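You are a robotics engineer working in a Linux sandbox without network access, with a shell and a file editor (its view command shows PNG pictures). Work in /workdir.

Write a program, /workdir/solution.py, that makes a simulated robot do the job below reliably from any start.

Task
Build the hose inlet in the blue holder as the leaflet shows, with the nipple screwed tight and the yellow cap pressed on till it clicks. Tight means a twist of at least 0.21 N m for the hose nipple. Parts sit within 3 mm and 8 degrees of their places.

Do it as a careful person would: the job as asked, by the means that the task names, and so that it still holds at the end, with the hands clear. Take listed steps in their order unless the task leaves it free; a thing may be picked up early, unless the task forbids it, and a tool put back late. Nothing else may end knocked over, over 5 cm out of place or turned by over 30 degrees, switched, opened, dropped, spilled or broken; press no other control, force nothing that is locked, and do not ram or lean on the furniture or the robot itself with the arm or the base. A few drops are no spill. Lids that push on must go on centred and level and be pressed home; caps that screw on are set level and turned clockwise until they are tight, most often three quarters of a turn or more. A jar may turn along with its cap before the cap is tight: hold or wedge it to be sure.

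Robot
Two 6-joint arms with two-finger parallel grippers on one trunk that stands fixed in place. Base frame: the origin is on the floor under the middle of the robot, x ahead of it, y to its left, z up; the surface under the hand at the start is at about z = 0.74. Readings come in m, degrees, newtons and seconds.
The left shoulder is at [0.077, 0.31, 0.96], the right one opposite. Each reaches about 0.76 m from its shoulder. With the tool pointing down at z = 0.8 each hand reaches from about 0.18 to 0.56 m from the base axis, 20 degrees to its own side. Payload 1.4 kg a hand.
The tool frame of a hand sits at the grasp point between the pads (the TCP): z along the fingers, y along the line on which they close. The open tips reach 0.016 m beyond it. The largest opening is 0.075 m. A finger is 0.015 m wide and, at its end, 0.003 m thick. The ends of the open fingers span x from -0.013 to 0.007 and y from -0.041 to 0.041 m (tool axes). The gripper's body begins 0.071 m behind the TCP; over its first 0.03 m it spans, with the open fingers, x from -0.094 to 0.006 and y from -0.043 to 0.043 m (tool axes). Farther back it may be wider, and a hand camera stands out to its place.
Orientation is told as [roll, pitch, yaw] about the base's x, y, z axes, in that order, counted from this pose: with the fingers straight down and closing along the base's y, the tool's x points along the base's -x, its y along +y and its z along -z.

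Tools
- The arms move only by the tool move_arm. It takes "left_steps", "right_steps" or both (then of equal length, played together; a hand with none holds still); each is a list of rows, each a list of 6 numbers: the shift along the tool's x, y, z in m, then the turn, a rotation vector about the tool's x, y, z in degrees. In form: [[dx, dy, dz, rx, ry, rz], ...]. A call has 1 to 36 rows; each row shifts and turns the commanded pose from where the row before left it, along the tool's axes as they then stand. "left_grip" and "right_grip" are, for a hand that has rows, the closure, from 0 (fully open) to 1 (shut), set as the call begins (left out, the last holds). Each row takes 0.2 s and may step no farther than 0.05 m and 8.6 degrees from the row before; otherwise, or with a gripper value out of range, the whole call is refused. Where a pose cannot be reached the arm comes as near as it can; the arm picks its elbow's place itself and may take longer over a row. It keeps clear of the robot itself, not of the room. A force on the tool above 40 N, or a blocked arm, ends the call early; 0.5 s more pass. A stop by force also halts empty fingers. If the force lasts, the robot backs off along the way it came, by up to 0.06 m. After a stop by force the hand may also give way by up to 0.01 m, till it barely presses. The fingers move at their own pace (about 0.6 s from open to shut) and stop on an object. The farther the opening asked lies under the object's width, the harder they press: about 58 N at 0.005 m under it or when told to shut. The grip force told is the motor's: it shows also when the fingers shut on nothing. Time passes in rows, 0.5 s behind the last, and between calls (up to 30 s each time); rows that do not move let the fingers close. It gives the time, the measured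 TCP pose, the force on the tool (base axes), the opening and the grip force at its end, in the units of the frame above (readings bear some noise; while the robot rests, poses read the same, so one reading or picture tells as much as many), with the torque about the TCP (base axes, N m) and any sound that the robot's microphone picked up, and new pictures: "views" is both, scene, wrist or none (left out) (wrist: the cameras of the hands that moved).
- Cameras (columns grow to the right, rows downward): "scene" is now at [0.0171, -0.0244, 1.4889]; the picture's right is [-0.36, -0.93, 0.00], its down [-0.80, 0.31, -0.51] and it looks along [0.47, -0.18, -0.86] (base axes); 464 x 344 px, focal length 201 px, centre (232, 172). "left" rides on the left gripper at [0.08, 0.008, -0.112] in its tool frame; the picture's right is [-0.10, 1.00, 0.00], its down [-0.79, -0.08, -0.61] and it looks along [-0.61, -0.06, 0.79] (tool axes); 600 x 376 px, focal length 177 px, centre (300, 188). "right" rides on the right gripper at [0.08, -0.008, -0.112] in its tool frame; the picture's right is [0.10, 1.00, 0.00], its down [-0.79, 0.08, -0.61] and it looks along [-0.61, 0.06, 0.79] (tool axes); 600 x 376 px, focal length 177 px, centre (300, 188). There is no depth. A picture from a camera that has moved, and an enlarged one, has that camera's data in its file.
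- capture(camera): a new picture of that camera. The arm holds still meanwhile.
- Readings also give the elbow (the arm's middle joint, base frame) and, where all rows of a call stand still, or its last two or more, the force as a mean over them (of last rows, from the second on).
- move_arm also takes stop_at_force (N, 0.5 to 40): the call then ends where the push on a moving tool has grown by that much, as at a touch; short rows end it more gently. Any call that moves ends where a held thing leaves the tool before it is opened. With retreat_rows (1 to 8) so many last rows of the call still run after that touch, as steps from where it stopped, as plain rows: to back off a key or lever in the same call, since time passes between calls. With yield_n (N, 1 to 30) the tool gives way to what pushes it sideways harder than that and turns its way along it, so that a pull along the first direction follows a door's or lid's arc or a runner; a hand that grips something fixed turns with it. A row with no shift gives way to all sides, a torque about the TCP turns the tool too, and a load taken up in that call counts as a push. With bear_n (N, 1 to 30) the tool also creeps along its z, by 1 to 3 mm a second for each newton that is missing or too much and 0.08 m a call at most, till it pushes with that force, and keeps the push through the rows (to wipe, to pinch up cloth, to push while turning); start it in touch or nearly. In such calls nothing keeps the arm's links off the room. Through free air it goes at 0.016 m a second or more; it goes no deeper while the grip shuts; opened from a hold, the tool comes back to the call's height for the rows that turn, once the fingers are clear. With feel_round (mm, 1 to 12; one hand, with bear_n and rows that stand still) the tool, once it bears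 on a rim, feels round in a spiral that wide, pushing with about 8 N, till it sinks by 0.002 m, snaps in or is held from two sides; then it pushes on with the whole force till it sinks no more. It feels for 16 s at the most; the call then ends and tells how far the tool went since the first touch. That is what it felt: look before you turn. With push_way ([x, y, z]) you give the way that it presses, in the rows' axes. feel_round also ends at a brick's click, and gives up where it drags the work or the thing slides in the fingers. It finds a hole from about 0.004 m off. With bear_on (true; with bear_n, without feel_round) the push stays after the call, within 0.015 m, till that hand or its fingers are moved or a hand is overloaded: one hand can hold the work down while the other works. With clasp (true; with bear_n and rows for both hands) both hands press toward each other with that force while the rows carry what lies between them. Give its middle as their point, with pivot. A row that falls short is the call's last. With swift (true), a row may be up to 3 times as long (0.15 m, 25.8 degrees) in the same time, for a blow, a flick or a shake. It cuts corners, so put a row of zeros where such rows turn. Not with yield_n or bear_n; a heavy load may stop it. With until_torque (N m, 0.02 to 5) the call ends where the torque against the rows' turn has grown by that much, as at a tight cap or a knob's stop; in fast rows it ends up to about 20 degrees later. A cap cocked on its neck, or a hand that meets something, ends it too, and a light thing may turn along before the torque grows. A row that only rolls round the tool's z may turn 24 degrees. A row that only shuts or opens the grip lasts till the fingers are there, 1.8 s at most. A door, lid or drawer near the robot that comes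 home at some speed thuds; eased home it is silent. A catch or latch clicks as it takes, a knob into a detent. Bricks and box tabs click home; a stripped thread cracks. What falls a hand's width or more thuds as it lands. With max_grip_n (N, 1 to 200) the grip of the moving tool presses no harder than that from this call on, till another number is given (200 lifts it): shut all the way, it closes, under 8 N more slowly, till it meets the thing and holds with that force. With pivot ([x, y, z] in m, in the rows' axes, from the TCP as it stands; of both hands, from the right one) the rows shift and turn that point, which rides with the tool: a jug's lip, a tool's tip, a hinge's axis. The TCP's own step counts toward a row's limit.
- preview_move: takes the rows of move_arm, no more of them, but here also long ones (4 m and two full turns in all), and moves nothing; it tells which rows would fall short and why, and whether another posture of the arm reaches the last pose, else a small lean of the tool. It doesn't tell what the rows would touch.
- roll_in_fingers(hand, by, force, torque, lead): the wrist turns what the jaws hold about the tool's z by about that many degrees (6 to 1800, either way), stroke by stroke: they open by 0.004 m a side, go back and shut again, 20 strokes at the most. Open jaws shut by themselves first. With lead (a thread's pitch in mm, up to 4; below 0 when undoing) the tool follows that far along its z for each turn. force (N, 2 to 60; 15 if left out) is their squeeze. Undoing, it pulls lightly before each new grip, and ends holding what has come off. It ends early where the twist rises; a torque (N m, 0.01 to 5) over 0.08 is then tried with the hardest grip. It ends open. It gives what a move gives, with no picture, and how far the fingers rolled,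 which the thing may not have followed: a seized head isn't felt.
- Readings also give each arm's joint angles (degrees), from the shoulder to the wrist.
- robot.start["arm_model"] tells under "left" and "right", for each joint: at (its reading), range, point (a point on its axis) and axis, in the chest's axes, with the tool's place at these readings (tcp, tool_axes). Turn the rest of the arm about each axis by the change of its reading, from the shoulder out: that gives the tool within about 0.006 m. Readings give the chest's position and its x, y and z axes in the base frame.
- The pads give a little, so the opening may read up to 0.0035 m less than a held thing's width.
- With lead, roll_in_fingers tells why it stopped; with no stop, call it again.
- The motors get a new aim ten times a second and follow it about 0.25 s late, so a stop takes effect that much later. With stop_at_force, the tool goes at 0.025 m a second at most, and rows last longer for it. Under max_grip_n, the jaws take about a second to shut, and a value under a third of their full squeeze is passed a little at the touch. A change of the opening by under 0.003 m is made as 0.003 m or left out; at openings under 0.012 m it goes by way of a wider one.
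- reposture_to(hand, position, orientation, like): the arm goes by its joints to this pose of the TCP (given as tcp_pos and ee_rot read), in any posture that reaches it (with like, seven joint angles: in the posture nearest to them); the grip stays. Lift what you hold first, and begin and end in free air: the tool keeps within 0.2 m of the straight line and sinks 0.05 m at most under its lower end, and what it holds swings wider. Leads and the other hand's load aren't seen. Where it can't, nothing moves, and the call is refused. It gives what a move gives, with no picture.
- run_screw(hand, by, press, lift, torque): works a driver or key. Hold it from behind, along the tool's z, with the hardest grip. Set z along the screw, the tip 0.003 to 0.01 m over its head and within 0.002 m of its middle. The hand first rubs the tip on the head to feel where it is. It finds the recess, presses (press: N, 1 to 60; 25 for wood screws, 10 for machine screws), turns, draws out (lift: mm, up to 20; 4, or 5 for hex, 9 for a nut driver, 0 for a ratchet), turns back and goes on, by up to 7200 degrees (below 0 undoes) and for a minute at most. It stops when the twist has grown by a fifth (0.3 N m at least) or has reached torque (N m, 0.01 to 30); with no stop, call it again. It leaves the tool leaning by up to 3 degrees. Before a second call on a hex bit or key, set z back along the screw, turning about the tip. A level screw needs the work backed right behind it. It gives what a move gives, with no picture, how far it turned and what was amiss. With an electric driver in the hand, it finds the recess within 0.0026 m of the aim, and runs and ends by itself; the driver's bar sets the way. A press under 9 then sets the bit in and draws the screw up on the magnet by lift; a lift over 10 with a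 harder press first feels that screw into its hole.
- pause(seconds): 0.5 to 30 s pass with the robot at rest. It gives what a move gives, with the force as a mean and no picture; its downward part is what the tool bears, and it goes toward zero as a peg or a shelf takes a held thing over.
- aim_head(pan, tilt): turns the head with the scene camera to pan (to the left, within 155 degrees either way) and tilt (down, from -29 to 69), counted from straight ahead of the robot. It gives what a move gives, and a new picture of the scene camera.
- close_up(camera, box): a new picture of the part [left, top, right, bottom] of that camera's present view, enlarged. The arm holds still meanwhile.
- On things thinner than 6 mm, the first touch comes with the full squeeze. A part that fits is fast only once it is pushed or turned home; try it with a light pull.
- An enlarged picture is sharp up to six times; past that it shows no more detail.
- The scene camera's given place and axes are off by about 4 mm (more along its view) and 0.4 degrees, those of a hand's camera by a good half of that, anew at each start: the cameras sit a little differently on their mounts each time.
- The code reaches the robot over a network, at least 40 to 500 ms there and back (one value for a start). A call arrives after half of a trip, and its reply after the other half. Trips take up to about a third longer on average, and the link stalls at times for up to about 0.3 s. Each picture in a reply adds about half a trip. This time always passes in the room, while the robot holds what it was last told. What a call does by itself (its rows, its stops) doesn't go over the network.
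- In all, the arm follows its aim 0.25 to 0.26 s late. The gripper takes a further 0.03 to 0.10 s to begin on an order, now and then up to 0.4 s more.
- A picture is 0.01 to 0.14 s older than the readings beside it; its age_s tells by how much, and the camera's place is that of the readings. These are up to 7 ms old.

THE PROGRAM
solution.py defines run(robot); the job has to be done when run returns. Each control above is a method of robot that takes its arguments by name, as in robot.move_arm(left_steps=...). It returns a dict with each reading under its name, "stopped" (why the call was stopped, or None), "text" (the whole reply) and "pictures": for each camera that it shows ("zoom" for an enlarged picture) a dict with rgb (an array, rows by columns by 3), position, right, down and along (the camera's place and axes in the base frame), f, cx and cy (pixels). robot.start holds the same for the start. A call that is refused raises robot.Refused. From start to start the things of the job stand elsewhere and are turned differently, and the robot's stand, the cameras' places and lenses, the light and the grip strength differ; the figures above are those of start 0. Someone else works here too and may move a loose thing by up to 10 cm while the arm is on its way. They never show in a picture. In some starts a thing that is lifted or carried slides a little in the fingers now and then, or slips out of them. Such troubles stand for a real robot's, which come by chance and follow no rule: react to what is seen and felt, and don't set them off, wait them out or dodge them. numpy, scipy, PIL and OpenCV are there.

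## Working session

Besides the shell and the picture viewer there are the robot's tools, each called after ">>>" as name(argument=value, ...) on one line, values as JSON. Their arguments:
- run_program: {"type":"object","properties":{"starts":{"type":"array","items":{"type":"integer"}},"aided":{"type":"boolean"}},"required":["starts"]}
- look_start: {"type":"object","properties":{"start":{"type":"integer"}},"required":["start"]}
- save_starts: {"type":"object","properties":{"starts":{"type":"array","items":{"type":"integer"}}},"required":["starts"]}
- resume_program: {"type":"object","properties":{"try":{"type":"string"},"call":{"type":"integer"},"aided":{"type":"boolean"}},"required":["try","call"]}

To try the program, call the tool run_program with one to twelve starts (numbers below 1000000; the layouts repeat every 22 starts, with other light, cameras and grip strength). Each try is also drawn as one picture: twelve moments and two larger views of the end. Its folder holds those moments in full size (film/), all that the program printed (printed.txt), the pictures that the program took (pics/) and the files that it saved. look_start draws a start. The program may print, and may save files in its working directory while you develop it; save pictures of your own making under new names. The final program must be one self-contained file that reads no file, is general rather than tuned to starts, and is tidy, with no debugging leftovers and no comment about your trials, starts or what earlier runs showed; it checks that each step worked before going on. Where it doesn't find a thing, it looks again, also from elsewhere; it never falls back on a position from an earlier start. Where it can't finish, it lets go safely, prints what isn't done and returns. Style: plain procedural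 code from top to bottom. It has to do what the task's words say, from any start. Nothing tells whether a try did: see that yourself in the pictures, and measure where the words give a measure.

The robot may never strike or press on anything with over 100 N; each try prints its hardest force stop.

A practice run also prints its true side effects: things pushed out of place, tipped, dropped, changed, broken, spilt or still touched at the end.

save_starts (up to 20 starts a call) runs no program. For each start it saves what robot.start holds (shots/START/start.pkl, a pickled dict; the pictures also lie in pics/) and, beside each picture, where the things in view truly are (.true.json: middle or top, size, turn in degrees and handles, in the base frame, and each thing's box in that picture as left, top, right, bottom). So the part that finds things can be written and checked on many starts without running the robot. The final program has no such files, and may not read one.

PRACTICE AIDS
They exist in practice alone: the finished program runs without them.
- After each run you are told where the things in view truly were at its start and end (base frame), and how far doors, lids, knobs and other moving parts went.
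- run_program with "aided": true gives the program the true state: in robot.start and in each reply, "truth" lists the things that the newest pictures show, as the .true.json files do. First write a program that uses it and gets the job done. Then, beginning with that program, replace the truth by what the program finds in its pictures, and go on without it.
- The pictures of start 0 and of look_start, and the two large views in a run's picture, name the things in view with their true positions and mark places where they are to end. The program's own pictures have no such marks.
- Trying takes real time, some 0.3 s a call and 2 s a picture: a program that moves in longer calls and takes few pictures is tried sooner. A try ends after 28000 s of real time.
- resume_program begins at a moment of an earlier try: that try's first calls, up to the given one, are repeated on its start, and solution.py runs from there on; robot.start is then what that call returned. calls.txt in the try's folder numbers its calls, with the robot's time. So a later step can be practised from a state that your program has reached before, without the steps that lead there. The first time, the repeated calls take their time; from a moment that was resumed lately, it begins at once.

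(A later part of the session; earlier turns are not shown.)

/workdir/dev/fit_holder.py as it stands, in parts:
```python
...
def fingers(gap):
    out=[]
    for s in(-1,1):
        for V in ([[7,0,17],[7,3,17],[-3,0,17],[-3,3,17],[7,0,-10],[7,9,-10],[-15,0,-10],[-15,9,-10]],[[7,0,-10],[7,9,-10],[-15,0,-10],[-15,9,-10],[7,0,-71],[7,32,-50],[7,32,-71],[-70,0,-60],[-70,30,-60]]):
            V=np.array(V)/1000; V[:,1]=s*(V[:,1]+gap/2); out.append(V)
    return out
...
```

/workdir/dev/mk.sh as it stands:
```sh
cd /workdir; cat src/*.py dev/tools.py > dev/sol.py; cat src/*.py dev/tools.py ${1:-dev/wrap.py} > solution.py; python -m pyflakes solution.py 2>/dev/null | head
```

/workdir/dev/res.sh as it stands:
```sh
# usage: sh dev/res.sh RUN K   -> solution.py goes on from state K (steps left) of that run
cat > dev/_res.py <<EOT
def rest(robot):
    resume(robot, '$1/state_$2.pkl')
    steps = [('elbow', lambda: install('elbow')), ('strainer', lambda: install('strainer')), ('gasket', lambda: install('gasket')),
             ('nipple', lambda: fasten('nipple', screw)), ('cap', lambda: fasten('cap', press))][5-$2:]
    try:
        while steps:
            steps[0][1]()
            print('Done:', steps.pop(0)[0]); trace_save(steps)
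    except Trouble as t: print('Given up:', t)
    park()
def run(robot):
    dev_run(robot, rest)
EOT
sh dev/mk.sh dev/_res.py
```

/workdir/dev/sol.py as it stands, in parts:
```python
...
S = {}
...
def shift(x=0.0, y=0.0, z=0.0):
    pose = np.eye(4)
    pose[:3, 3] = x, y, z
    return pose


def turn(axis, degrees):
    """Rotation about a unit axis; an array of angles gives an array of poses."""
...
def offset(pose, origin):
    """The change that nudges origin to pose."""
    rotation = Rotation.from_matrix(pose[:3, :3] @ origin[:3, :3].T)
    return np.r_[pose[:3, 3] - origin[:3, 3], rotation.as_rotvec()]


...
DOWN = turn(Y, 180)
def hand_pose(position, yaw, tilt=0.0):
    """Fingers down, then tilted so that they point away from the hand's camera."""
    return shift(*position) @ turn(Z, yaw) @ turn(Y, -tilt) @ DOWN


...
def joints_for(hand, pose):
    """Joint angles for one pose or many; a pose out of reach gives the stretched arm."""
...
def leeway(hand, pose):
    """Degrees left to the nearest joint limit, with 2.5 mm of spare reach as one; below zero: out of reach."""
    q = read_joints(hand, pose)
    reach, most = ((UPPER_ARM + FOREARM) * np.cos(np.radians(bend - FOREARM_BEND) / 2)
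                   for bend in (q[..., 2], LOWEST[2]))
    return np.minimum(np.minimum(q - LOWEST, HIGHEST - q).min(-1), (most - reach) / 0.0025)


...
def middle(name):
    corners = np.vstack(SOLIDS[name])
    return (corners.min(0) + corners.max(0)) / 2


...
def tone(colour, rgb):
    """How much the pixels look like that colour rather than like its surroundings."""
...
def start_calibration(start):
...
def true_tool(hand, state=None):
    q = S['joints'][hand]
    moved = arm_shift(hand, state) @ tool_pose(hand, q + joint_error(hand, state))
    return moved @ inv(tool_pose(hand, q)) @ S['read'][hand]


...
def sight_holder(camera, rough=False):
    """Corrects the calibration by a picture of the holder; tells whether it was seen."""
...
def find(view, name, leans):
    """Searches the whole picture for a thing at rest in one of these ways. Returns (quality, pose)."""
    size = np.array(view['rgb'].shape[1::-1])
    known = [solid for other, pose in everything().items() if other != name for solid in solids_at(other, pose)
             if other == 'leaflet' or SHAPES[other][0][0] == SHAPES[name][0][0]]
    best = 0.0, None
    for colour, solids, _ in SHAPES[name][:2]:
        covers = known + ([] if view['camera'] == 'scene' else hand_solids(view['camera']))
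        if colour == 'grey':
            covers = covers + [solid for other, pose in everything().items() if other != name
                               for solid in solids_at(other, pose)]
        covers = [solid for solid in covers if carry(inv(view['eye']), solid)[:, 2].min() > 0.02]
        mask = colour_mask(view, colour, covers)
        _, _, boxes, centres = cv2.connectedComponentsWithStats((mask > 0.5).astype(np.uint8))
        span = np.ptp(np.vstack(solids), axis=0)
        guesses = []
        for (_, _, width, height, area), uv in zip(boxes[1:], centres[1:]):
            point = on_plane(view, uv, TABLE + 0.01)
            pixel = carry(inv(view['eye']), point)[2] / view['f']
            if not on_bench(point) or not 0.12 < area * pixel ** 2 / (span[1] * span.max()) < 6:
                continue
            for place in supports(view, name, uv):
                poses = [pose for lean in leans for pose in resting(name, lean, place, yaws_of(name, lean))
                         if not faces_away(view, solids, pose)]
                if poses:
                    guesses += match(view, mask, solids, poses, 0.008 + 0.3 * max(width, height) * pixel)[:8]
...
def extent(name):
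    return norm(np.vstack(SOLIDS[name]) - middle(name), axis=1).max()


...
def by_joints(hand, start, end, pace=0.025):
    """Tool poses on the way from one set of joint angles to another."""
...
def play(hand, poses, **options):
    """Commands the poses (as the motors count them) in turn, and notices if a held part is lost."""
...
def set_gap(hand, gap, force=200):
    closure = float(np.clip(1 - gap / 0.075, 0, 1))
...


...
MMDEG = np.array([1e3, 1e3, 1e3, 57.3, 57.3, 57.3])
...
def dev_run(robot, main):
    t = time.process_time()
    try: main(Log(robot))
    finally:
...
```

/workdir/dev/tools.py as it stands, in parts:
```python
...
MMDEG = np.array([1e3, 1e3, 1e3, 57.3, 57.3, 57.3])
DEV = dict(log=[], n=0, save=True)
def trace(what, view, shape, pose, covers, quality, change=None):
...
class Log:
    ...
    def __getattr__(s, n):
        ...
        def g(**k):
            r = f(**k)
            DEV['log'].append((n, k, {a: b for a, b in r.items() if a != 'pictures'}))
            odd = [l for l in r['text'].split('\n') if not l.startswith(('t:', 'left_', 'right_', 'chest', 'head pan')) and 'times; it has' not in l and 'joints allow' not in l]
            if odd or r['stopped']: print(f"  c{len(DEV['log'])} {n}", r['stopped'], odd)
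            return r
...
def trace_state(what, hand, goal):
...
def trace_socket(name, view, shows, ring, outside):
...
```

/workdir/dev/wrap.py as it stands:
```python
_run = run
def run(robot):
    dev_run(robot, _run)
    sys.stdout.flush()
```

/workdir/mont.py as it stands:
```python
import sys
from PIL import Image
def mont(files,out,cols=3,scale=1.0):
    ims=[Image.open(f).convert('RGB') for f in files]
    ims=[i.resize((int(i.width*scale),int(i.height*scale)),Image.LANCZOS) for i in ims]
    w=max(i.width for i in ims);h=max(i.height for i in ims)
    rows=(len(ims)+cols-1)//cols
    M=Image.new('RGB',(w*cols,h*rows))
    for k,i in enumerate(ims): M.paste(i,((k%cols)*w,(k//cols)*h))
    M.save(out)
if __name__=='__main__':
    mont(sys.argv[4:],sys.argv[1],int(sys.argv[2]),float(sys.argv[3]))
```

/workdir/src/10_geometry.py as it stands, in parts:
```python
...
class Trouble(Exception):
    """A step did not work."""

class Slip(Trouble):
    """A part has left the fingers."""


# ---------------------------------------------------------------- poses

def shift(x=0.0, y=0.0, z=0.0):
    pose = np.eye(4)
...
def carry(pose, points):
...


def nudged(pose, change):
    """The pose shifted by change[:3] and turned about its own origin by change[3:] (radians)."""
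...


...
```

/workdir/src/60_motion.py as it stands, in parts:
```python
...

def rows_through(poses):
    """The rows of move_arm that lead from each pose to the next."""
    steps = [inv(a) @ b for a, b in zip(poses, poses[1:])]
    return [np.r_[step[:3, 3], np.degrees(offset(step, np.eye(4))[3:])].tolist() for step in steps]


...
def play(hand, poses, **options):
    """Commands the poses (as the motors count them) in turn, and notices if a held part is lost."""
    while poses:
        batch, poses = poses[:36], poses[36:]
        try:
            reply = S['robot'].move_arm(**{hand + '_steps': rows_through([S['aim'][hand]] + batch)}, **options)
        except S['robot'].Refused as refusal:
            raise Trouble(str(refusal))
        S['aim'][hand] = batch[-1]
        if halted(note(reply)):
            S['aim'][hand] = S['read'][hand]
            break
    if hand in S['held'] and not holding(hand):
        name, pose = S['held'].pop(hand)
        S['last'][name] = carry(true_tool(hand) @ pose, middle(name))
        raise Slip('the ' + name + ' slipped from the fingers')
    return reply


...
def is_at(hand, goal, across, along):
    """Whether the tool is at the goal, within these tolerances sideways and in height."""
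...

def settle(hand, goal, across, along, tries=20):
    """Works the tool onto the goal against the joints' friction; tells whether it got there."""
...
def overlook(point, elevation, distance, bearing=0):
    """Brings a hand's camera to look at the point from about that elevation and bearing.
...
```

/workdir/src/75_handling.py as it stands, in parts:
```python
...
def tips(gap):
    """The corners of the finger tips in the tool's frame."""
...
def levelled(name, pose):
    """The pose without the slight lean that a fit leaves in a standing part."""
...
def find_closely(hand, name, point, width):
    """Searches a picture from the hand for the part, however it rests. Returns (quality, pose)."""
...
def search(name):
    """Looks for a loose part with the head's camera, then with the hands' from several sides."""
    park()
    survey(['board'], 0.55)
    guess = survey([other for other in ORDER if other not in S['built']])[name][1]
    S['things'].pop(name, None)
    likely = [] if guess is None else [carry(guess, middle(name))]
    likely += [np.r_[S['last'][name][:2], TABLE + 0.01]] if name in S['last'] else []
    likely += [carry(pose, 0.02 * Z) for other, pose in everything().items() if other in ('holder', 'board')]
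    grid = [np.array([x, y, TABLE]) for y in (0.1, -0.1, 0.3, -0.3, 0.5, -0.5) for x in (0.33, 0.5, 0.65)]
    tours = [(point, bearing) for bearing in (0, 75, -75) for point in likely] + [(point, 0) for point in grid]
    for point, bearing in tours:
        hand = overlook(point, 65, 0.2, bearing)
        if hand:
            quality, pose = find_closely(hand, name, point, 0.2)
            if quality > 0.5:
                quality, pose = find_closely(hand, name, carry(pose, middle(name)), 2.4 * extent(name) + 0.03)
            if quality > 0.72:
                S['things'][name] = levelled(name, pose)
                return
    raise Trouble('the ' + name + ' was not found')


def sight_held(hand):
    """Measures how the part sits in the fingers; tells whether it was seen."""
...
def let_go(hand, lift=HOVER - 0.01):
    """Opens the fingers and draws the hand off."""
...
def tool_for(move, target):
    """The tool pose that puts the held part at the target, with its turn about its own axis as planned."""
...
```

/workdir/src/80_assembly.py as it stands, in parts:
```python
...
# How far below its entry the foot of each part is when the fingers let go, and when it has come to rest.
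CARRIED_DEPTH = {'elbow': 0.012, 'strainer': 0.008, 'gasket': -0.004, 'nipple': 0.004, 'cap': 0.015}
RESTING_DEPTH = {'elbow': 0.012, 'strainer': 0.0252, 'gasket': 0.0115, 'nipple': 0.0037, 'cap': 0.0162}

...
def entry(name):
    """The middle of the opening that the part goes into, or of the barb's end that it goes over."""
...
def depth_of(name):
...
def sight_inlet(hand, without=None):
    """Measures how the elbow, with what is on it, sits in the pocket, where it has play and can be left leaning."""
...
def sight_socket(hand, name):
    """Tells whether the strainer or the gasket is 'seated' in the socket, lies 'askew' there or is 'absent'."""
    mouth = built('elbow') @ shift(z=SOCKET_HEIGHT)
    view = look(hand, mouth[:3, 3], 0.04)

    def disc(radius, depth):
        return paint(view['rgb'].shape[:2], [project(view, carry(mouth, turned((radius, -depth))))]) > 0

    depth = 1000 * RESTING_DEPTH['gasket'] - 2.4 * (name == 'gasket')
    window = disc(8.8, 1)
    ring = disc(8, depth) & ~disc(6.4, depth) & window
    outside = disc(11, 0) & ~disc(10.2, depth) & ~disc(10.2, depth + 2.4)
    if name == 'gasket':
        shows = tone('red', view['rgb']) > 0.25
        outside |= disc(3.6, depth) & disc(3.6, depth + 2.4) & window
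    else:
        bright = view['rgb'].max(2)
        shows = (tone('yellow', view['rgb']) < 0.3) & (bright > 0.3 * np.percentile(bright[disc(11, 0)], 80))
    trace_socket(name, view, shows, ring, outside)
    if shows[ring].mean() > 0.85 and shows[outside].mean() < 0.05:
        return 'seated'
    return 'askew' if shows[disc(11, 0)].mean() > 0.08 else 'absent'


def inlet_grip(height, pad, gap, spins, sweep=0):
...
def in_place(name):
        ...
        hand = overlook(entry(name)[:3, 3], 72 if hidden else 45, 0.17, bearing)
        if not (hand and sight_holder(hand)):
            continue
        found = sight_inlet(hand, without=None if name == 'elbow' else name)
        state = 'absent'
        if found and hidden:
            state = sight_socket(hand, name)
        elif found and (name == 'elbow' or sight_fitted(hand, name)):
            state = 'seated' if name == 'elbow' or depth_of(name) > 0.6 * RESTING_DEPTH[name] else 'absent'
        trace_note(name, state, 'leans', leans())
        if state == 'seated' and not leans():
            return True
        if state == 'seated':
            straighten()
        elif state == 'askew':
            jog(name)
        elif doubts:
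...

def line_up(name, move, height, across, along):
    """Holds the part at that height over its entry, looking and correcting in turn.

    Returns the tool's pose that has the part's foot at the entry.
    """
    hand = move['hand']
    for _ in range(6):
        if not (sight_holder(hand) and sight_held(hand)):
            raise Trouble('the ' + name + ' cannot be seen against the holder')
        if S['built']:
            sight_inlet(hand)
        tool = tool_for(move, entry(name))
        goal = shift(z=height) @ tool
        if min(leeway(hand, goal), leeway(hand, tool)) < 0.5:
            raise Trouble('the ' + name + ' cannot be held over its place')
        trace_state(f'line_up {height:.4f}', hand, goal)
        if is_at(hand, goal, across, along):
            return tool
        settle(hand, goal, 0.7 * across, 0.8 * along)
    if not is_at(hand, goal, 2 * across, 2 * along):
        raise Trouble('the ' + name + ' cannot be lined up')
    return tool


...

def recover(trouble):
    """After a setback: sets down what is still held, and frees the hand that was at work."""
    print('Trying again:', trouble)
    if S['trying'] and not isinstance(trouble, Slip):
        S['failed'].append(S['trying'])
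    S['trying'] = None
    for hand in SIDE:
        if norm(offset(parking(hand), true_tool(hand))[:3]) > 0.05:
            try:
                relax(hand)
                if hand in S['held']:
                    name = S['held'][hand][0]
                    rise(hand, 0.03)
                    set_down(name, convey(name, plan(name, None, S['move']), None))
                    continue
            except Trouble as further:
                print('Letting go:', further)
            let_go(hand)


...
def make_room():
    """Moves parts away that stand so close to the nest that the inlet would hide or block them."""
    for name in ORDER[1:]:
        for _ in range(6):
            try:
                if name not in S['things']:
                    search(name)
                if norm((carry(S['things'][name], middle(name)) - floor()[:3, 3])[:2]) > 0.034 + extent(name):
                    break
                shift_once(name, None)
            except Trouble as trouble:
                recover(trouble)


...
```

```bash
cd /workdir; sed -n 575,600p runs/031_start2/calls.txt | cut -c1-400; python - <<'EOF'
import pickle, numpy as np
np.set_printoptions(precision=4, suppress=True, linewidth=200)
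D=pickle.load(open('runs/031_start2/log.pkl','rb'))
for c in (288,291):
    n,k,r=D['log'][c-1]
    print(np.array(k['right_steps'])*[1e3,1e3,1e3,1,1,1]); print(r['text'])
EOF
```

```text
575 650.3 s move_arm
576 652.6 s move_arm
577 654.6 s move_arm
578 657.0 s move_arm
579 659.5 s move_arm
580 661.6 s move_arm
581 662.7 s move_arm
582 663.7 s move_arm
583 669.8 s move_arm
584 669.9 s close_up
585 670.2 s close_up
586 671.7 s move_arm
587 672.6 s move_arm
588 673.9 s move_arm
589 676.1 s move_arm
590 678.2 s move_arm
591 680.2 s move_arm
592 682.4 s move_arm
593 684.4 s move_arm
594 685.7 s move_arm
595 686.7 s move_arm
596 692.7 s move_arm
597 692.9 s close_up
598 693.1 s close_up
599 694.9 s move_arm
600 695.9 s move_arm
[[-0.0839 -0.6714  0.0327  0.0033 -0.0028  0.0043]
 [-0.0406  0.2921 -0.0067  0.8669 -0.0075  4.935 ]
 [-0.0406  0.2906 -0.0061  0.8674 -0.0074  4.9357]
 [-0.041   0.2891 -0.0053  0.868  -0.0074  4.9364]
 [-0.0418  0.2877 -0.0043  0.8685 -0.0074  4.9369]
 [-0.043   0.2864 -0.0031  0.8691 -0.0076  4.9374]
 [-0.0444  0.2853 -0.0018  0.8695 -0.0078  4.9378]]
t: 661.6
left_tcp_pos: [0.1942, 0.5662, 0.9724]
left_ee_rot: [-0.1, -4.7, 43.7]
left_wrist_force: [0.2, 0.0, -0.2]
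left_moment: [-0.04, -0.04, 0.06]
left_finger_gap: 0.0256
left_gripper_force: 0.2
left_joint angles: [-61.5, 10.7, 0.0, 93.9, 71.0, 88.5, -17.7]
left_elbow: [0.0928, 0.361, 1.2189]
right_tcp_pos: [0.4488, -0.0001, 0.8454]
right_ee_rot: [-1.5, -9.8, -40.2]
right_wrist_force: [-1.9, -3.9, 0.2]
right_moment: [0.03, -0.02, 0.05]
right_finger_gap: 0.0116
right_gripper_force: 32.8
right_joint angles: [36.1, 58.6, 0.0, 46.7, 73.8, 99.9, 76.4]
right_elbow: [0.258, -0.155, 1.097]
right joints allow a turn about the tool's z of: [40.0, -30.0]
chest position: [-0.0, 0.0001, 0.9599]
chest axes: [[1.0, 0.0, 0.0], [0.0, 1.0, 0.0], [0.0, 0.0, 1.0]]
head pan, tilt: [-3.0, 58.0]
[[-0.1515 -0.0055  1.4691 -0.0738  1.1327  0.403 ]
 [ 0.0203 -0.3325  0.0076 -1.0033  0.009  -5.6974]
 [ 0.0184 -0.3338  0.0094 -1.0026  0.0087 -5.6969]
 [ 0.0168 -0.3354  0.0108 -1.0019  0.0085 -5.6962]
 [ 0.0158 -0.3373  0.0121 -1.0011  0.0085 -5.6954]
 [ 0.0154 -0.3392  0.013  -1.0004  0.0086 -5.6944]
 [ 0.0156 -0.3412  0.0137 -0.9997  0.0089 -5.6934]
 [ 0.0164 -0.343   0.0141 -0.9991  0.0092 -5.6922]
 [ 0.0178 -0.3446  0.0143 -0.9986  0.0097 -5.6909]
 [ 0.0196 -0.3458  0.0143 -0.9982  0.0102 -5.6896]
 [ 0.0218 -0.3465  0.0141 -0.9979  0.0108 -5.6882]
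 [ 0.0243 -0.3467  0.0137 -0.9978  0.0113 -5.6867]
 [ 0.0269 -0.3463  0.0131 -0.9978  0.0119 -5.6851]
 [ 0.0295 -0.3453  0.0125 -0.9979  0.0123 -5.6836]
 [ 0.032  -0.3438  0.0117 -0.998   0.0127 -5.682 ]
 [ 0.0342 -0.3419  0.0108 -0.9983  0.013  -5.6804]
 [ 0.0361 -0.3395  0.0097 -0.9985  0.0132 -5.6788]
 [ 0.0375 -0.3369  0.0087 -0.9988  0.0133 -5.6772]
 [ 0.0384 -0.3341  0.0075 -0.9991  0.0133 -5.6756]
 [ 0.0389 -0.3313  0.0062 -0.9994  0.0132 -5.6741]
 [ 0.0387 -0.3286  0.0049 -0.9996  0.013  -5.6727]
 [ 0.0381 -0.3261  0.0034 -0.9997  0.0128 -5.6713]
 [ 0.0371 -0.324   0.0019 -0.9998  0.0125 -5.6701]
 [ 0.0358 -0.3222  0.0003 -0.9999  0.0121 -5.6689]
 [ 0.0342 -0.321  -0.0014 -0.9998  0.0118 -5.6679]
 [ 0.0325 -0.3202 -0.0032 -0.9997  0.0115 -5.667 ]
 [ 0.0308 -0.32   -0.005  -0.9995  0.0112 -5.6663]]
t: 669.8
left_tcp_pos: [0.1943, 0.5662, 0.9724]
left_ee_rot: [-0.1, -4.7, 43.7]
left_wrist_force: [0.6, 0.5, 1.0]
left_moment: [0.01, 0.01, -0.03]
left_finger_gap: 0.0256
left_gripper_force: 0.2
left_joint angles: [-61.5, 10.7, 0.0, 93.9, 71.0, 88.5, -17.7]
left_elbow: [0.0928, 0.361, 1.2189]
right_tcp_pos: [0.4486, 0.0062, 0.8469]
right_ee_rot: [1.8, -10.2, 109.1]
right_wrist_force: [1.8, 0.5, 1.1]
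right_moment: [-0.02, 0.02, -0.03]
right_finger_gap: 0.0256
right_gripper_force: 0.0
right_joint angles: [39.5, 60.5, 0.0, 42.8, 74.9, 79.8, -69.6]
right_elbow: [0.253, -0.141, 1.0898]
right joints allow a turn about the tool's z of: [30.0, -40.0]
chest position: [-0.0, 0.0001, 0.9599]
chest axes: [[1.0, 0.0, 0.0], [0.0, 1.0, 0.0], [0.0, 0.0, 1.0]]
head pan, tilt: [-3.0, 58.0]
```

```bash
cd /workdir; cat > dev/exp16.py <<'EOF'
def main(robot):
    S.update(robot=robot, held={}, things={}, built={}, last={}, failed=[], trying=None, width=0, lens=dict(robot.start['pictures']))
    start_calibration(robot.start)
    hand='right'
    home=hand_pose((0.44,-0.05,0.88),100,10)
    play(hand, by_joints(hand, joints_for(hand,S['aim'][hand]), joints_for(hand,home),0.04))
    def lead(tag): print(tag,(offset(S['aim'][hand],S['read'][hand])*MMDEG).round(1))
    def home_again():
        play(hand, [home@shift(0.01,0.01,-0.01), home@shift(0.005,0.005,-0.005), home])
    home_again(); lead('start')
    for k in range(4):
        play(hand,[home@shift(y=0.00004*(i+1)) for i in range(36)]); play(hand,[home])
    home_again(); lead('tiny rows x4')
    centre=shift(*home[:3,3]+[0.003,0.002,0])
    for k in range(4):
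        ps=[centre@turn(Z,-a)@inv(centre)@home for a in np.linspace(0,150,31)]
        play(hand,ps[1:]); play(hand,ps[::-1][1:])
    home_again(); lead('swings x4')
    for k in range(4):
        for j in range(5): play(hand,ps[1+6*j:7+6*j])
        play(hand,ps[::-1][1:])
    home_again(); lead('split swings x4')
    for k in range(4):
        set_gap(hand,0,35); set_gap(hand,0.026)
    home_again(); lead('grips x4')
    for k in range(4):
        set_gap(hand,0,35); play(hand,ps[1:]); set_gap(hand,0.026); play(hand,ps[::-1][1:])
    home_again(); lead('grip swings x4')
    for k in range(20):
        play(hand,[home@shift(0.0003*(k%2))])
    home_again(); lead('20 small calls')
def run(robot):
    dev_run(robot, main)
EOF
sh dev/mk.sh dev/exp16.py
```

```text
(no output)
```

>>> run_program(starts=[2])

```text
start 2: the program ran to its end; ended at 257 s after 92 calls; force stops 0; side effects: none; picture: runs/032_start2/film.png
truly, at the start (base frame, m): inlet elbow middle [0.512, -0.115, 0.761], turned 78.0 degrees; mesh strainer middle [0.571, -0.092, 0.747], turned 23.0 degrees; fibre gasket middle [0.354, 0.09, 0.761], turned -91.0 degrees; hose nipple middle [0.574, 0.178, 0.753], turned 48.0 degrees; dust cap middle [0.6, -0.017, 0.75], turned -152.0 degrees; inlet parts board middle [0.354, 0.09, 0.751], turned -91.0 degrees
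truly, at the end (base frame, m): inlet elbow middle [0.512, -0.115, 0.761], turned 78.0 degrees; mesh strainer middle [0.571, -0.092, 0.747], turned 23.0 degrees; fibre gasket middle [0.354, 0.09, 0.761], turned -91.0 degrees; hose nipple middle [0.574, 0.178, 0.753], turned 48.0 degrees; dust cap middle [0.6, -0.017, 0.75], turned -152.0 degrees; inlet parts board middle [0.354, 0.09, 0.751], turned -91.0 degrees; leaflet middle [0.773, -0.085, 0.873], turned -95.0 degrees
start [ 1.2  2.7 -0.5  0.1  0.  -0. ]
tiny rows x4 [-5.7 -0.3 -0.8 -0.   0.2 -0.1]
swings x4 [-4.3 -2.2  8.9  0.1  0.2  0. ]
split swings x4 [-5.  -5.5 22.9  0.2  0.1  0.1]
grips x4 [-4.9 -4.2 22.9 -0.1  0.3  0.2]
grip swings x4 [-5.2 -6.7 34.   0.   0.5  0.1]
20 small calls [-5.2 -5.8 32.6 -0.1  0.6  0.1]
cpu 0.4
```

```bash
cd /workdir; cat > dev/jl.py <<'EOF'
import sys, pickle; sys.path.insert(0,'dev')
from sol import *
np.set_printoptions(precision=2, suppress=True, linewidth=200, floatmode='fixed', sign=' ')
run_, state, hand, a, b = sys.argv[1:6]
D = pickle.load(open(f'runs/{run_}/log.pkl','rb'))
def rd(r):
    roll,pitch,yaw = r[hand+'_ee_rot']
    return shift(*r[hand+'_tcp_pos']) @ turn(Z, yaw) @ turn(Y, pitch) @ turn(X, roll) @ DOWN
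aim = pickle.load(open('runs/'+state,'rb'))['aim'][hand]
qa0=qr0=None
for i,(n,k,r) in enumerate(D['log'][:int(b)],1):
    if n!='move_arm' or hand+'_steps' not in k: continue
    for row in k[hand+'_steps']:
        st=shift(*np.round(row[:3],4)); st[:3,:3]=Rotation.from_rotvec(np.radians(row[3:])).as_matrix(); aim=aim@st
    qa,qr=joints_for(hand,aim),joints_for(hand,rd(r))
    if i>=int(a) and qa0 is not None: print(i,len(k[hand+'_steps']),'daim',(qa-qa0)[:5],'dread',(qr-qr0)[:5],'lead',(qa-qr)[:5])
    qa0,qr0=qa,qr
EOF
python dev/jl.py 031_start2 030_start2/state_2.pkl right 50 146
```

```text
50 26 daim [ 16.77 -14.61   2.10 -44.82  15.96] dread [ 16.47 -15.36   2.65 -44.31  15.64] lead [-0.03  0.36 -0.66 -0.58  0.14]
55 2 daim [-0.01  1.55 -0.28 -2.04  0.16] dread [ 0.18  1.62 -0.51 -1.39  0.51] lead [-0.23  0.29 -0.43 -1.23 -0.20]
62 3 daim [-0.11  1.82  0.85 -2.94 -0.22] dread [-0.06  1.75  0.58 -2.88 -0.32] lead [-0.28  0.36 -0.16 -1.29 -0.10]
63 1 daim [-0.06  0.08  0.41 -0.43  0.10] dread [-0.07  0.08  0.63 -0.87  0.13] lead [-0.26  0.36 -0.38 -0.86 -0.13]
64 1 daim [-0.01 -0.04 -0.02  0.20  0.01] dread [ 0.02 -0.01  0.01 -0.01  0.01] lead [-0.29  0.33 -0.42 -0.65 -0.13]
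65 1 daim [ 0.00 -0.04 -0.02  0.20  0.03] dread [-0.00  0.03  0.19 -0.12  0.03] lead [-0.29  0.26 -0.63 -0.33 -0.13]
69 1 daim [-0.02  0.02  0.01 -0.12  0.06] dread [ 0.00  0.00  0.00  0.00  0.00] lead [-0.31  0.28 -0.62 -0.45 -0.07]
70 1 daim [-0.02 -0.00 -0.00 -0.00  0.10] dread [-0.07  0.04 -0.01 -0.01 -0.05] lead [-0.26  0.24 -0.61 -0.45  0.08]
71 1 daim [-0.01  0.01 -0.01 -0.02  0.06] dread [ 0.07 -0.06  0.01  0.20  0.51] lead [-0.34  0.31 -0.64 -0.67 -0.36]
72 1 daim [ 0.00  0.04  0.00 -0.16 -0.03] dread [ 0.03  0.14 -0.35  0.14 -0.08] lead [-0.37  0.22 -0.28 -0.97 -0.31]
73 1 daim [ 0.00 -0.03 -0.02  0.14  0.03] dread [ 0.00 -0.01 -0.01  0.02  0.00] lead [-0.37  0.21 -0.29 -0.85 -0.28]
74 1 daim [ 0.00 -0.03 -0.02  0.15  0.02] dread [ 0.00  0.00  0.00  0.00  0.00] lead [-0.36  0.18 -0.31 -0.70 -0.26]
75 1 daim [ 0.00 -0.03 -0.02  0.15  0.02] dread [-0.08 -0.01  0.08 -0.16 -0.06] lead [-0.28  0.16 -0.41 -0.40 -0.17]
76 1 daim [-0.00 -0.03 -0.00  0.13 -0.04] dread [ 0.08 -0.01  0.00 -0.01  0.06] lead [-0.37  0.14 -0.42 -0.26 -0.26]
77 1 daim [-0.00 -0.04 -0.01  0.17  0.02] dread [ 0.00  0.01  0.01 -0.02  0.00] lead [-0.37  0.09 -0.43 -0.07 -0.24]
78 1 daim [-0.00 -0.04 -0.01  0.17  0.02] dread [-0.06 -0.06  0.02  0.85 -0.01] lead [-0.32  0.11 -0.46 -0.75 -0.21]
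79 1 daim [ 0.01 -0.03 -0.01 -0.26 -0.06] dread [ 0.01 -0.01  0.01 -0.27  0.10] lead [-0.32  0.09 -0.48 -0.74 -0.37]
80 1 daim [ 0.01  0.05  0.03 -0.25 -0.06] dread [ 0.00  0.12 -0.19 -0.00 -0.10] lead [-0.32  0.02 -0.26 -0.99 -0.33]
84 1 daim [ 0.01  0.03  0.03 -0.17 -0.10] dread [-0.03 -0.00  0.07 -0.14 -0.13] lead [-0.28  0.05 -0.30 -1.01 -0.30]
88 1 daim [ 0.02  0.03  0.02 -0.15 -0.06] dread [ 0.04 -0.01 -0.33  0.22  0.02] lead [-0.30  0.10  0.04 -1.39 -0.38]
89 1 daim [-0.00 -0.06 -0.02  0.25 -0.01] dread [-0.03 -0.02  0.04 -0.12 -0.06] lead [-0.27  0.06 -0.02 -1.02 -0.33]
90 1 daim [ 0.00 -0.06 -0.01  0.25 -0.01] dread [ 0.02 -0.01  0.23 -0.08 -0.04] lead [-0.29  0.01 -0.26 -0.69 -0.30]
94 1 daim [ 0.02  0.02  0.01 -0.08 -0.08] dread [-0.03  0.02  0.02 -0.03 -0.02] lead [-0.24  0.01 -0.26 -0.74 -0.36]
98 1 daim [ 0.01  0.00  0.02 -0.06 -0.07] dread [ 0.01 -0.03  0.08 -0.16 -0.04] lead [-0.24  0.05 -0.32 -0.64 -0.39]
99 1 daim [-0.03  0.50  0.46 -1.04  0.02] dread [ 0.11  0.24  0.15 -0.76  0.07] lead [-0.37  0.31 -0.01 -0.91 -0.44]
100 1 daim [-0.11  0.34  0.29 -0.42 -0.03] dread [-0.10  0.21  0.32 -0.25 -0.17] lead [-0.38  0.43 -0.04 -1.09 -0.30]
101 1 daim [-0.02  0.12  0.04 -0.14  0.07] dread [-0.03  0.31  0.04 -0.37  0.05] lead [-0.37  0.25 -0.05 -0.86 -0.28]
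102 1 daim [-0.01  0.30  0.21 -0.48  0.05] dread [-0.07  0.09  0.30 -0.68 -0.12] lead [-0.31  0.45 -0.14 -0.66 -0.11]
103 1 daim [ 0.02  0.24  0.00 -0.04  0.12] dread [ 0.12  0.01 -0.05 -0.03  0.18] lead [-0.41  0.69 -0.08 -0.68 -0.17]
104 1 daim [-0.05  0.24  0.03 -0.02  0.01] dread [-0.04  0.01  0.07 -0.15 -0.13] lead [-0.42  0.91 -0.13 -0.55 -0.03]
105 2 daim [-0.04 -1.05 -0.60  2.04  0.12] dread [ 0.05 -0.05 -0.45  1.07 -0.02] lead [-0.51 -0.09 -0.28  0.42  0.11]
106 2 daim [-0.08 -0.97 -0.30  1.20  0.13] dread [-0.16 -0.06 -0.45  0.71  0.04] lead [-0.43 -1.01 -0.13  0.91  0.19]
107 2 daim [ 0.06 -0.86  0.05  0.59  0.09] dread [-0.02 -0.86 -0.08  0.84 -0.02] lead [-0.36 -1.01  0.00  0.66  0.30]
111 2 daim [ 0.29  0.48 -0.59 -0.81  0.14] dread [ 0.17 -0.28 -0.00  0.62  0.55] lead [-0.23 -0.25 -0.59 -0.77 -0.11]
112 1 daim [ 0.06  0.33 -0.25 -0.50 -0.21] dread [ 0.04  0.01 -0.50 -0.60 -0.05] lead [-0.21  0.07 -0.34 -0.66 -0.27]
113 1 daim [ 0.03  0.37  0.07 -0.13 -0.19] dread [ 0.06  0.17  0.08 -0.21 -0.10] lead [-0.24  0.27 -0.35 -0.59 -0.36]
114 1 daim [-0.01  0.22  0.02  0.00 -0.11] dread [-0.05  0.46 -0.18  0.37 -0.26] lead [-0.20  0.03 -0.14 -0.96 -0.22]
118 1 daim [ 0.03 -0.02  0.03  0.02 -0.10] dread [ 0.02 -0.00  0.06 -0.03 -0.08] lead [-0.20  0.01 -0.18 -0.91 -0.24]
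119 1 daim [ 0.00 -0.03 -0.01  0.14 -0.03] dread [-0.17  0.02 -0.03  0.01 -0.03] lead [-0.02 -0.04 -0.16 -0.78 -0.25]
120 1 daim [ 0.03 -0.02  0.01  0.07 -0.14] dread [ 0.19 -0.05  0.09 -0.20  0.10] lead [-0.18 -0.00 -0.24 -0.51 -0.49]
121 1 daim [ 0.15  0.01 -0.47  1.09  0.33] dread [-0.03  0.06 -0.56  1.69 -0.16] lead [-0.00 -0.05 -0.15 -1.12 -0.00]
122 1 daim [ 0.00  0.07  0.03 -0.31 -0.01] dread [ 0.10  0.01 -0.03 -0.08 -0.03] lead [-0.10  0.00 -0.08 -1.34  0.02]
123 1 daim [-0.01  0.04 -0.00 -0.14  0.08] dread [-0.01  0.12 -0.25 -0.54  0.34] lead [-0.10 -0.07  0.17 -0.95 -0.24]
124 1 daim [ 0.11 -0.10  0.03  0.46  0.24] dread [ 0.16 -0.04  0.71 -0.33  0.02] lead [-0.16 -0.13 -0.51 -0.15 -0.03]
125 1 daim [-0.02 -0.11 -0.07  0.12  0.10] dread [-0.18  0.02 -0.03  0.04 -0.03] lead [ 0.01 -0.26 -0.55 -0.07  0.10]
126 1 daim [ 0.01 -0.10 -0.05  0.04 -0.04] dread [ 0.11 -0.09 -0.01  0.23 -0.00] lead [-0.09 -0.26 -0.59 -0.26  0.06]
127 1 daim [-0.01 -0.07 -0.04 -0.04  0.03] dread [ 0.10 -0.05 -0.04  0.20  0.01] lead [-0.20 -0.28 -0.59 -0.49  0.08]
128 1 daim [-0.03 -0.04 -0.05 -0.08  0.10] dread [ 0.04 -0.26  0.00  0.09  0.46] lead [-0.26 -0.05 -0.64 -0.66 -0.27]
129 1 daim [-0.01  0.05  0.01 -0.20  0.02] dread [-0.08  0.02 -0.04  0.04 -0.03] lead [-0.19 -0.03 -0.59 -0.90 -0.23]
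130 1 daim [ 0.01  0.05  0.04 -0.24 -0.04] dread [-0.18  0.11 -0.23 -0.04 -0.46] lead [-0.00 -0.09 -0.32 -1.10  0.19]
131 1 daim [ 0.02  0.00  0.02 -0.02 -0.07] dread [ 0.14 -0.06 -0.02  0.01  0.19] lead [-0.11 -0.03 -0.28 -1.13 -0.07]
132 1 daim [ 0.00  0.06  0.06 -0.05 -0.01] dread [-0.01  0.03 -0.02 -0.18 -0.12] lead [-0.10  0.01 -0.20 -1.00  0.03]
133 1 daim [ 0.01  0.06  0.04  0.08  0.01] dread [ 0.02 -0.03  0.04 -0.02 -0.01] lead [-0.11  0.09 -0.20 -0.91  0.05]
134 1 daim [-0.01  0.06  0.04  0.05  0.02] dread [ 0.03  0.06  0.08 -0.14  0.02] lead [-0.14  0.10 -0.24 -0.71  0.05]
135 1 daim [-0.01  0.03  0.02  0.10  0.04] dread [-0.01 -0.01  0.01 -0.00 -0.01] lead [-0.14  0.13 -0.24 -0.60  0.10]
136 1 daim [-0.01  0.04  0.02  0.08  0.03] dread [ 0.00  0.00  0.00  0.00  0.00] lead [-0.15  0.18 -0.22 -0.53  0.13]
137 1 daim [-0.01  0.04  0.02  0.08  0.03] dread [ 0.07  0.03  0.09  0.30  0.37] lead [-0.23  0.19 -0.29 -0.75 -0.21]
141 1 daim [-0.00  0.05  0.04 -0.28 -0.00] dread [-0.01  0.07 -0.07  0.04 -0.10] lead [-0.22  0.17 -0.18 -1.07 -0.11]
142 1 daim [-0.01  0.02 -0.00 -0.07  0.03] dread [ 0.04  0.11 -0.32  0.19  0.06] lead [-0.27  0.08  0.13 -1.33 -0.14]
143 1 daim [-0.01 -0.04 -0.03  0.16  0.05] dread [-0.01  0.02 -0.03  0.01 -0.00] lead [-0.27  0.03  0.13 -1.18 -0.08]
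144 1 daim [-0.02 -0.03 -0.02  0.16  0.04] dread [ 0.03 -0.03  0.03 -0.00  0.02] lead [-0.32  0.03  0.08 -1.02 -0.06]
145 1 daim [-0.02 -0.03 -0.02  0.15  0.06] dread [-0.06 -0.01  0.09 -0.07 -0.04] lead [-0.27  0.00 -0.03 -0.80  0.04]
```

```bash
cd /workdir/runs/030_start2; python ../../mont.py /tmp/m.png 3 0.8 fit_063.jpg fit_068.jpg fit_105.jpg fit_062.jpg fit_030.jpg fit_090.jpg
```

```text
(no output)
```

View /tmp/m.png

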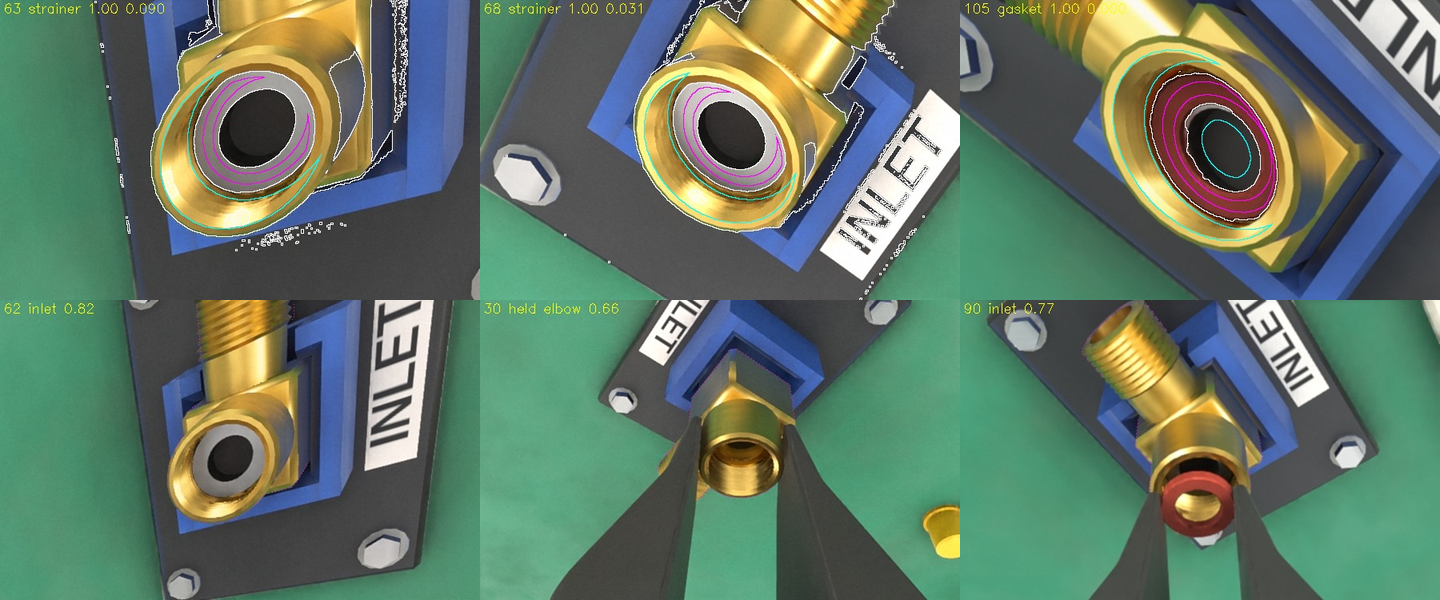

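```bash
cd /workdir; python - <<'EOF'
import re
def sub(path, old, new):
    s=open(path).read(); assert s.count(old)==1, (path, old, s.count(old)); open(path,'w').write(s.replace(old,new))
sub('src/10_geometry.py', '''class Slip(Trouble):
    """A part has left the fingers."""
''', '''class Slip(Trouble):
    """A part has left the fingers."""


class Impasse(Exception):
    """Trying again would not help."""
''')
sub('src/60_motion.py', '''def rows_through(poses):
    """The rows of move_arm that lead from each pose to the next."""
    steps = [inv(a) @ b for a, b in zip(poses, poses[1:])]
    return [np.r_[step[:3, 3], np.degrees(offset(step, np.eye(4))[3:])].tolist() for step in steps]
''', '''def rows_through(aim, poses):
    """The rows of move_arm that lead through the poses, rounded as the robot takes them, and where they end."""
    rows = []
    for pose in poses:
        step = offset(inv(aim) @ pose, np.eye(4))
        move, rotation = step[:3].round(4), np.degrees(step[3:]).round(2)
        rows.append([*move.tolist(), *rotation.tolist()])
        aim = aim @ nudged(np.eye(4), np.r_[move, np.radians(rotation)])
    return rows, aim
''')
sub('src/60_motion.py', '''        batch, poses = poses[:36], poses[36:]
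        try:
            reply = S['robot'].move_arm(**{hand + '_steps': rows_through([S['aim'][hand]] + batch)}, **options)
        except S['robot'].Refused as refusal:
            raise Trouble(str(refusal))
        S['aim'][hand] = batch[-1]
''', '''        rows, aim = rows_through(S['aim'][hand], poses[:36])
        try:
            reply = S['robot'].move_arm(**{hand + '_steps': rows}, **options)
        except S['robot'].Refused as refusal:
            raise Trouble(str(refusal))
        S['aim'][hand], poses = aim, poses[36:]
''')
sub('src/75_handling.py', '''    for point, bearing in tours:
        hand = overlook(point, 65, 0.2, bearing)
        if hand:
            quality, pose = find_closely(hand, name, point, 0.2)
            if quality > 0.5:
                quality, pose = find_closely(hand, name, carry(pose, middle(name)), 2.4 * extent(name) + 0.03)
            if quality > 0.72:
                S['things'][name] = levelled(name, pose)
                return
    raise Trouble('the ' + name + ' was not found')
''', '''    best = 0.0, None
    for count, (point, bearing) in enumerate(tours):
        hand = overlook(point, 65, 0.2, bearing)
        if hand:
            quality, pose = find_closely(hand, name, point, 0.2)
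            if quality > 0.5:
                closer = find_closely(hand, name, carry(pose, middle(name)), 2.4 * extent(name) + 0.03)
                best = max(best, closer, key=lambda result: result[0])
        if best[0] > (0.72 if count < 2 * len(likely) else 0.62):
            S['things'][name] = levelled(name, best[1])
            return
    raise Impasse('the ' + name + ' was not found')
''')
sub('src/80_assembly.py', "'nipple': 0.004, 'cap': 0.015}", "'nipple': 0.003, 'cap': 0.015}")
sub('src/80_assembly.py', "'nipple': 0.0037, 'cap'", "'nipple': 0.003, 'cap'")
sub('src/80_assembly.py', '''    window = disc(8.8, 1)
    ring = disc(8, depth) & ~disc(6.4, depth) & window
    outside = disc(11, 0) & ~disc(10.2, depth) & ~disc(10.2, depth + 2.4)
    if name == 'gasket':
        shows = tone('red', view['rgb']) > 0.25
        outside |= disc(3.6, depth) & disc(3.6, depth + 2.4) & window
    else:
        bright = view['rgb'].max(2)
        shows = (tone('yellow', view['rgb']) < 0.3) & (bright > 0.3 * np.percentile(bright[disc(11, 0)], 80))
    trace_socket(name, view, shows, ring, outside)
    if shows[ring].mean() > 0.85 and shows[outside].mean() < 0.05:
        return 'seated'
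    return 'askew' if shows[disc(11, 0)].mean() > 0.08 else 'absent'
''', '''    window = disc(8.8, 1)
    ring = disc(8, depth) & ~disc(6.4, depth) & window
    outside = disc(3.8, depth) & window
    if name == 'gasket':
        shows = tone('red', view['rgb']) > 0.25
        outside &= disc(3.8, depth + 2.4)
        outside |= disc(11, 0) & ~disc(10.2, depth) & ~disc(10.2, depth + 2.4)
    else:
        bright = view['rgb'].max(2)
        shows = (tone('yellow', view['rgb']) < 0.3) & (bright > 0.35 * np.percentile(bright[disc(11, 0)], 80))
    trace_socket(name, view, shows, ring, outside)
    if shows[ring].mean() > 0.85 and shows[outside].mean() < 0.05:
        return 'seated'
    return 'askew' if shows[disc(11, 0)].mean() > 0.12 else 'absent'
''')
s=open('src/80_assembly.py').read()
a=s.index('def line_up('); b=s.index('def recover(')
s=s[:a]+'''def sight_all(name, hand):
    """Measures the holder, the held part and the inlet from where the hand is."""
    if not (sight_holder(hand) and sight_held(hand)):
        raise Trouble('the ' + name + ' cannot be seen against the holder')
    if S['built']:
        sight_inlet(hand)


def line_up(name, move, height, across, along):
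    """Holds the part at that height over its entry, correcting and looking in turn.

    Returns the tool's pose that has the part's foot at the entry.
    """
    hand = move['hand']
    tool = tool_for(move, entry(name))
    for attempt in range(6):
        if min(leeway(hand, shift(z=height) @ tool), leeway(hand, tool)) < 0.5:
            raise Trouble('the ' + name + ' cannot be held over its place')
        settle(hand, shift(z=height) @ tool, 0.8 * across, 0.8 * along)
        sight_all(name, hand)
        tool = tool_for(move, entry(name))
        trace_state(f'line_up {height:.4f}', hand, shift(z=height) @ tool)
        if is_at(hand, shift(z=height) @ tool, across * (1 + attempt / 5), along * (1 + attempt / 5)):
            return tool
    raise Trouble('the ' + name + ' cannot be lined up')


def put_in(name, move):
    """Lowers the held part into its place and lets go. Thin parts fall the last bit: the fingers do not fit in."""
    hand = move['hand']
    sight_all(name, hand)
    tips_below = -carry(inv(S['held'][hand][1]), tips(S['width']))[:, 2].min()
    line_up(name, move, max(tips_below, 0) + 0.009, 0.002, 0.003)
    if name in ('strainer', 'gasket'):
        tips_below = -carry(inv(S['held'][hand][1]), tips(S['width']))[:, 2].min()
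        line_up(name, move, tips_below + 0.003, 0.00055, 0.0014)
        return let_go(hand)
    for _ in range(3):
        tool = line_up(name, move, 0.003, 0.0009, 0.0016)
        for depth in np.arange(CARRIED_DEPTH[name] + 0.002, 0, -0.004)[::-1]:
            settle(hand, shift(z=-depth) @ tool, 0.001, 0.0012, 3)
            reached = tool[2, 3] - true_tool(hand)[2, 3]
            trace_state(f'depth {depth:.3f}', hand, tool)
            if reached < depth - 0.0035:
                break
        if reached > 0.6 * CARRIED_DEPTH[name]:
            return let_go(hand)
        settle(hand, shift(z=0.006) @ tool, 0.002, 0.002, 4)
    raise Trouble('the ' + name + ' does not go in')


'''+s[b:]
open('src/80_assembly.py','w').write(s)
sub('src/80_assembly.py', "depth_of(name) > 0.6 * RESTING_DEPTH[name]", "depth_of(name) > 0.5 * RESTING_DEPTH[name]")
sub('src/90_main.py', '''    except Trouble as trouble:
        print('Given up:', trouble)''', '''    except (Trouble, Impasse) as trouble:
        print('Given up:', trouble)''')
sub('dev/tools.py', '''            r = f(**k)
''', '''            if len(DEV['log']) > DEV['cap'] or DEV['n'] > DEV['fitcap']: raise RuntimeError('dev cap')
            r = f(**k)
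''')
sub('dev/tools.py', "DEV = dict(log=[], n=0, save=True)", "DEV = dict(log=[], n=0, save=True, cap=1100, fitcap=330)")
EOF
sed -i 's/except Trouble as t: print/except (Trouble, Impasse) as t: print/' dev/res.sh
sh dev/res.sh 030_start2 2
```

```text
(no output)
```

>>> resume_program(try="030_start2", call=292)

```text
start 2: the program ran to its end; ended at 882 s after 381 calls; force stops 13, the hardest at 40 N; side effects: none; picture: runs/033_start2/film.png
truly, at the start (base frame, m): inlet elbow middle [0.512, -0.115, 0.761], turned 78.0 degrees; mesh strainer middle [0.571, -0.092, 0.747], turned 23.0 degrees; fibre gasket middle [0.354, 0.09, 0.761], turned -91.0 degrees; hose nipple middle [0.574, 0.178, 0.753], turned 48.0 degrees; dust cap middle [0.6, -0.017, 0.75], turned -152.0 degrees; inlet parts board middle [0.354, 0.09, 0.751], turned -91.0 degrees
truly, at the end (base frame, m): inlet elbow middle [0.449, -0.017, 0.78], turned -90.0 degrees; mesh strainer middle [0.45, -0.005, 0.786], turned 27.0 degrees; fibre gasket middle [0.45, -0.008, 0.794], turned -17.0 degrees; hose nipple middle [0.449, -0.016, 0.82], turned -52.0 degrees; dust cap middle [0.6, -0.017, 0.75], turned -152.0 degrees
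hardest at 40 N']
  c347 move_arm None ['stops so far: 13, the hardest at 40 N']
  c348 move_arm None ['stops so far: 13, the hardest at 40 N']
  c349 move_arm None ['stops so far: 13, the hardest at 40 N']
Trying again: there is no way to take the cap
  c350 move_arm None ['stops so far: 13, the hardest at 40 N']
  c351 move_arm None ['stops so far: 13, the hardest at 40 N']
  c352 move_arm None ['stops so far: 13, the hardest at 40 N']
  c353 move_arm None ['stops so far: 13, the hardest at 40 N']
  c354 move_arm None ['stops so far: 13, the hardest at 40 N']
  c355 move_arm None ['stops so far: 13, the hardest at 40 N']
Trying again: there is no way to take the cap
  c356 move_arm None ['stops so far: 13, the hardest at 40 N']
  c357 move_arm None ['stops so far: 13, the hardest at 40 N']
  c358 move_arm None ['stops so far: 13, the hardest at 40 N']
  c359 move_arm None ['stops so far: 13, the hardest at 40 N']
  c360 move_arm None ['stops so far: 13, the hardest at 40 N']
  c361 move_arm None ['stops so far: 13, the hardest at 40 N']
  c362 move_arm None ['stops so far: 13, the hardest at 40 N']
Trying again: there is no way to take the cap
  c363 move_arm None ['stops so far: 13, the hardest at 40 N']
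  c364 move_arm None ['stops so far: 13, the hardest at 40 N']
  c365 move_arm None ['stops so far: 13, the hardest at 40 N']
  c366 move_arm None ['stops so far: 13, the hardest at 40 N']
  c367 move_arm None ['stops so far: 13, the hardest at 40 N']
  c368 move_arm None ['stops so far: 13, the hardest at 40 N']
Trying again: there is no way to take the cap
  c369 move_arm None ['stops so far: 13, the hardest at 40 N']
  c370 move_arm None ['stops so far: 13, the hardest at 40 N']
  c371 move_arm None ['stops so far: 13, the hardest at 40 N']
  c372 move_arm None ['stops so far: 13, the hardest at 40 N']
  c373 move_arm None ['stops so far: 13, the hardest at 40 N']
  c374 move_arm None ['stops so far: 13, the hardest at 40 N']
Trying again: there is no way to take the cap
  c375 move_arm None ['stops so far: 13, the hardest at 40 N']
  c376 move_arm None ['stops so far: 13, the hardest at 40 N']
  c377 move_arm None ['stops so far: 13, the hardest at 40 N']
  c378 move_arm None ['stops so far: 13, the hardest at 40 N']
  c379 move_arm None ['stops so far: 13, the hardest at 40 N']
Given up: the cap could not be put in
  c380 move_arm None ['stops so far: 13, the hardest at 40 N']
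  c381 move_arm None ['stops so far: 13, the hardest at 40 N']
cpu 46.8
```

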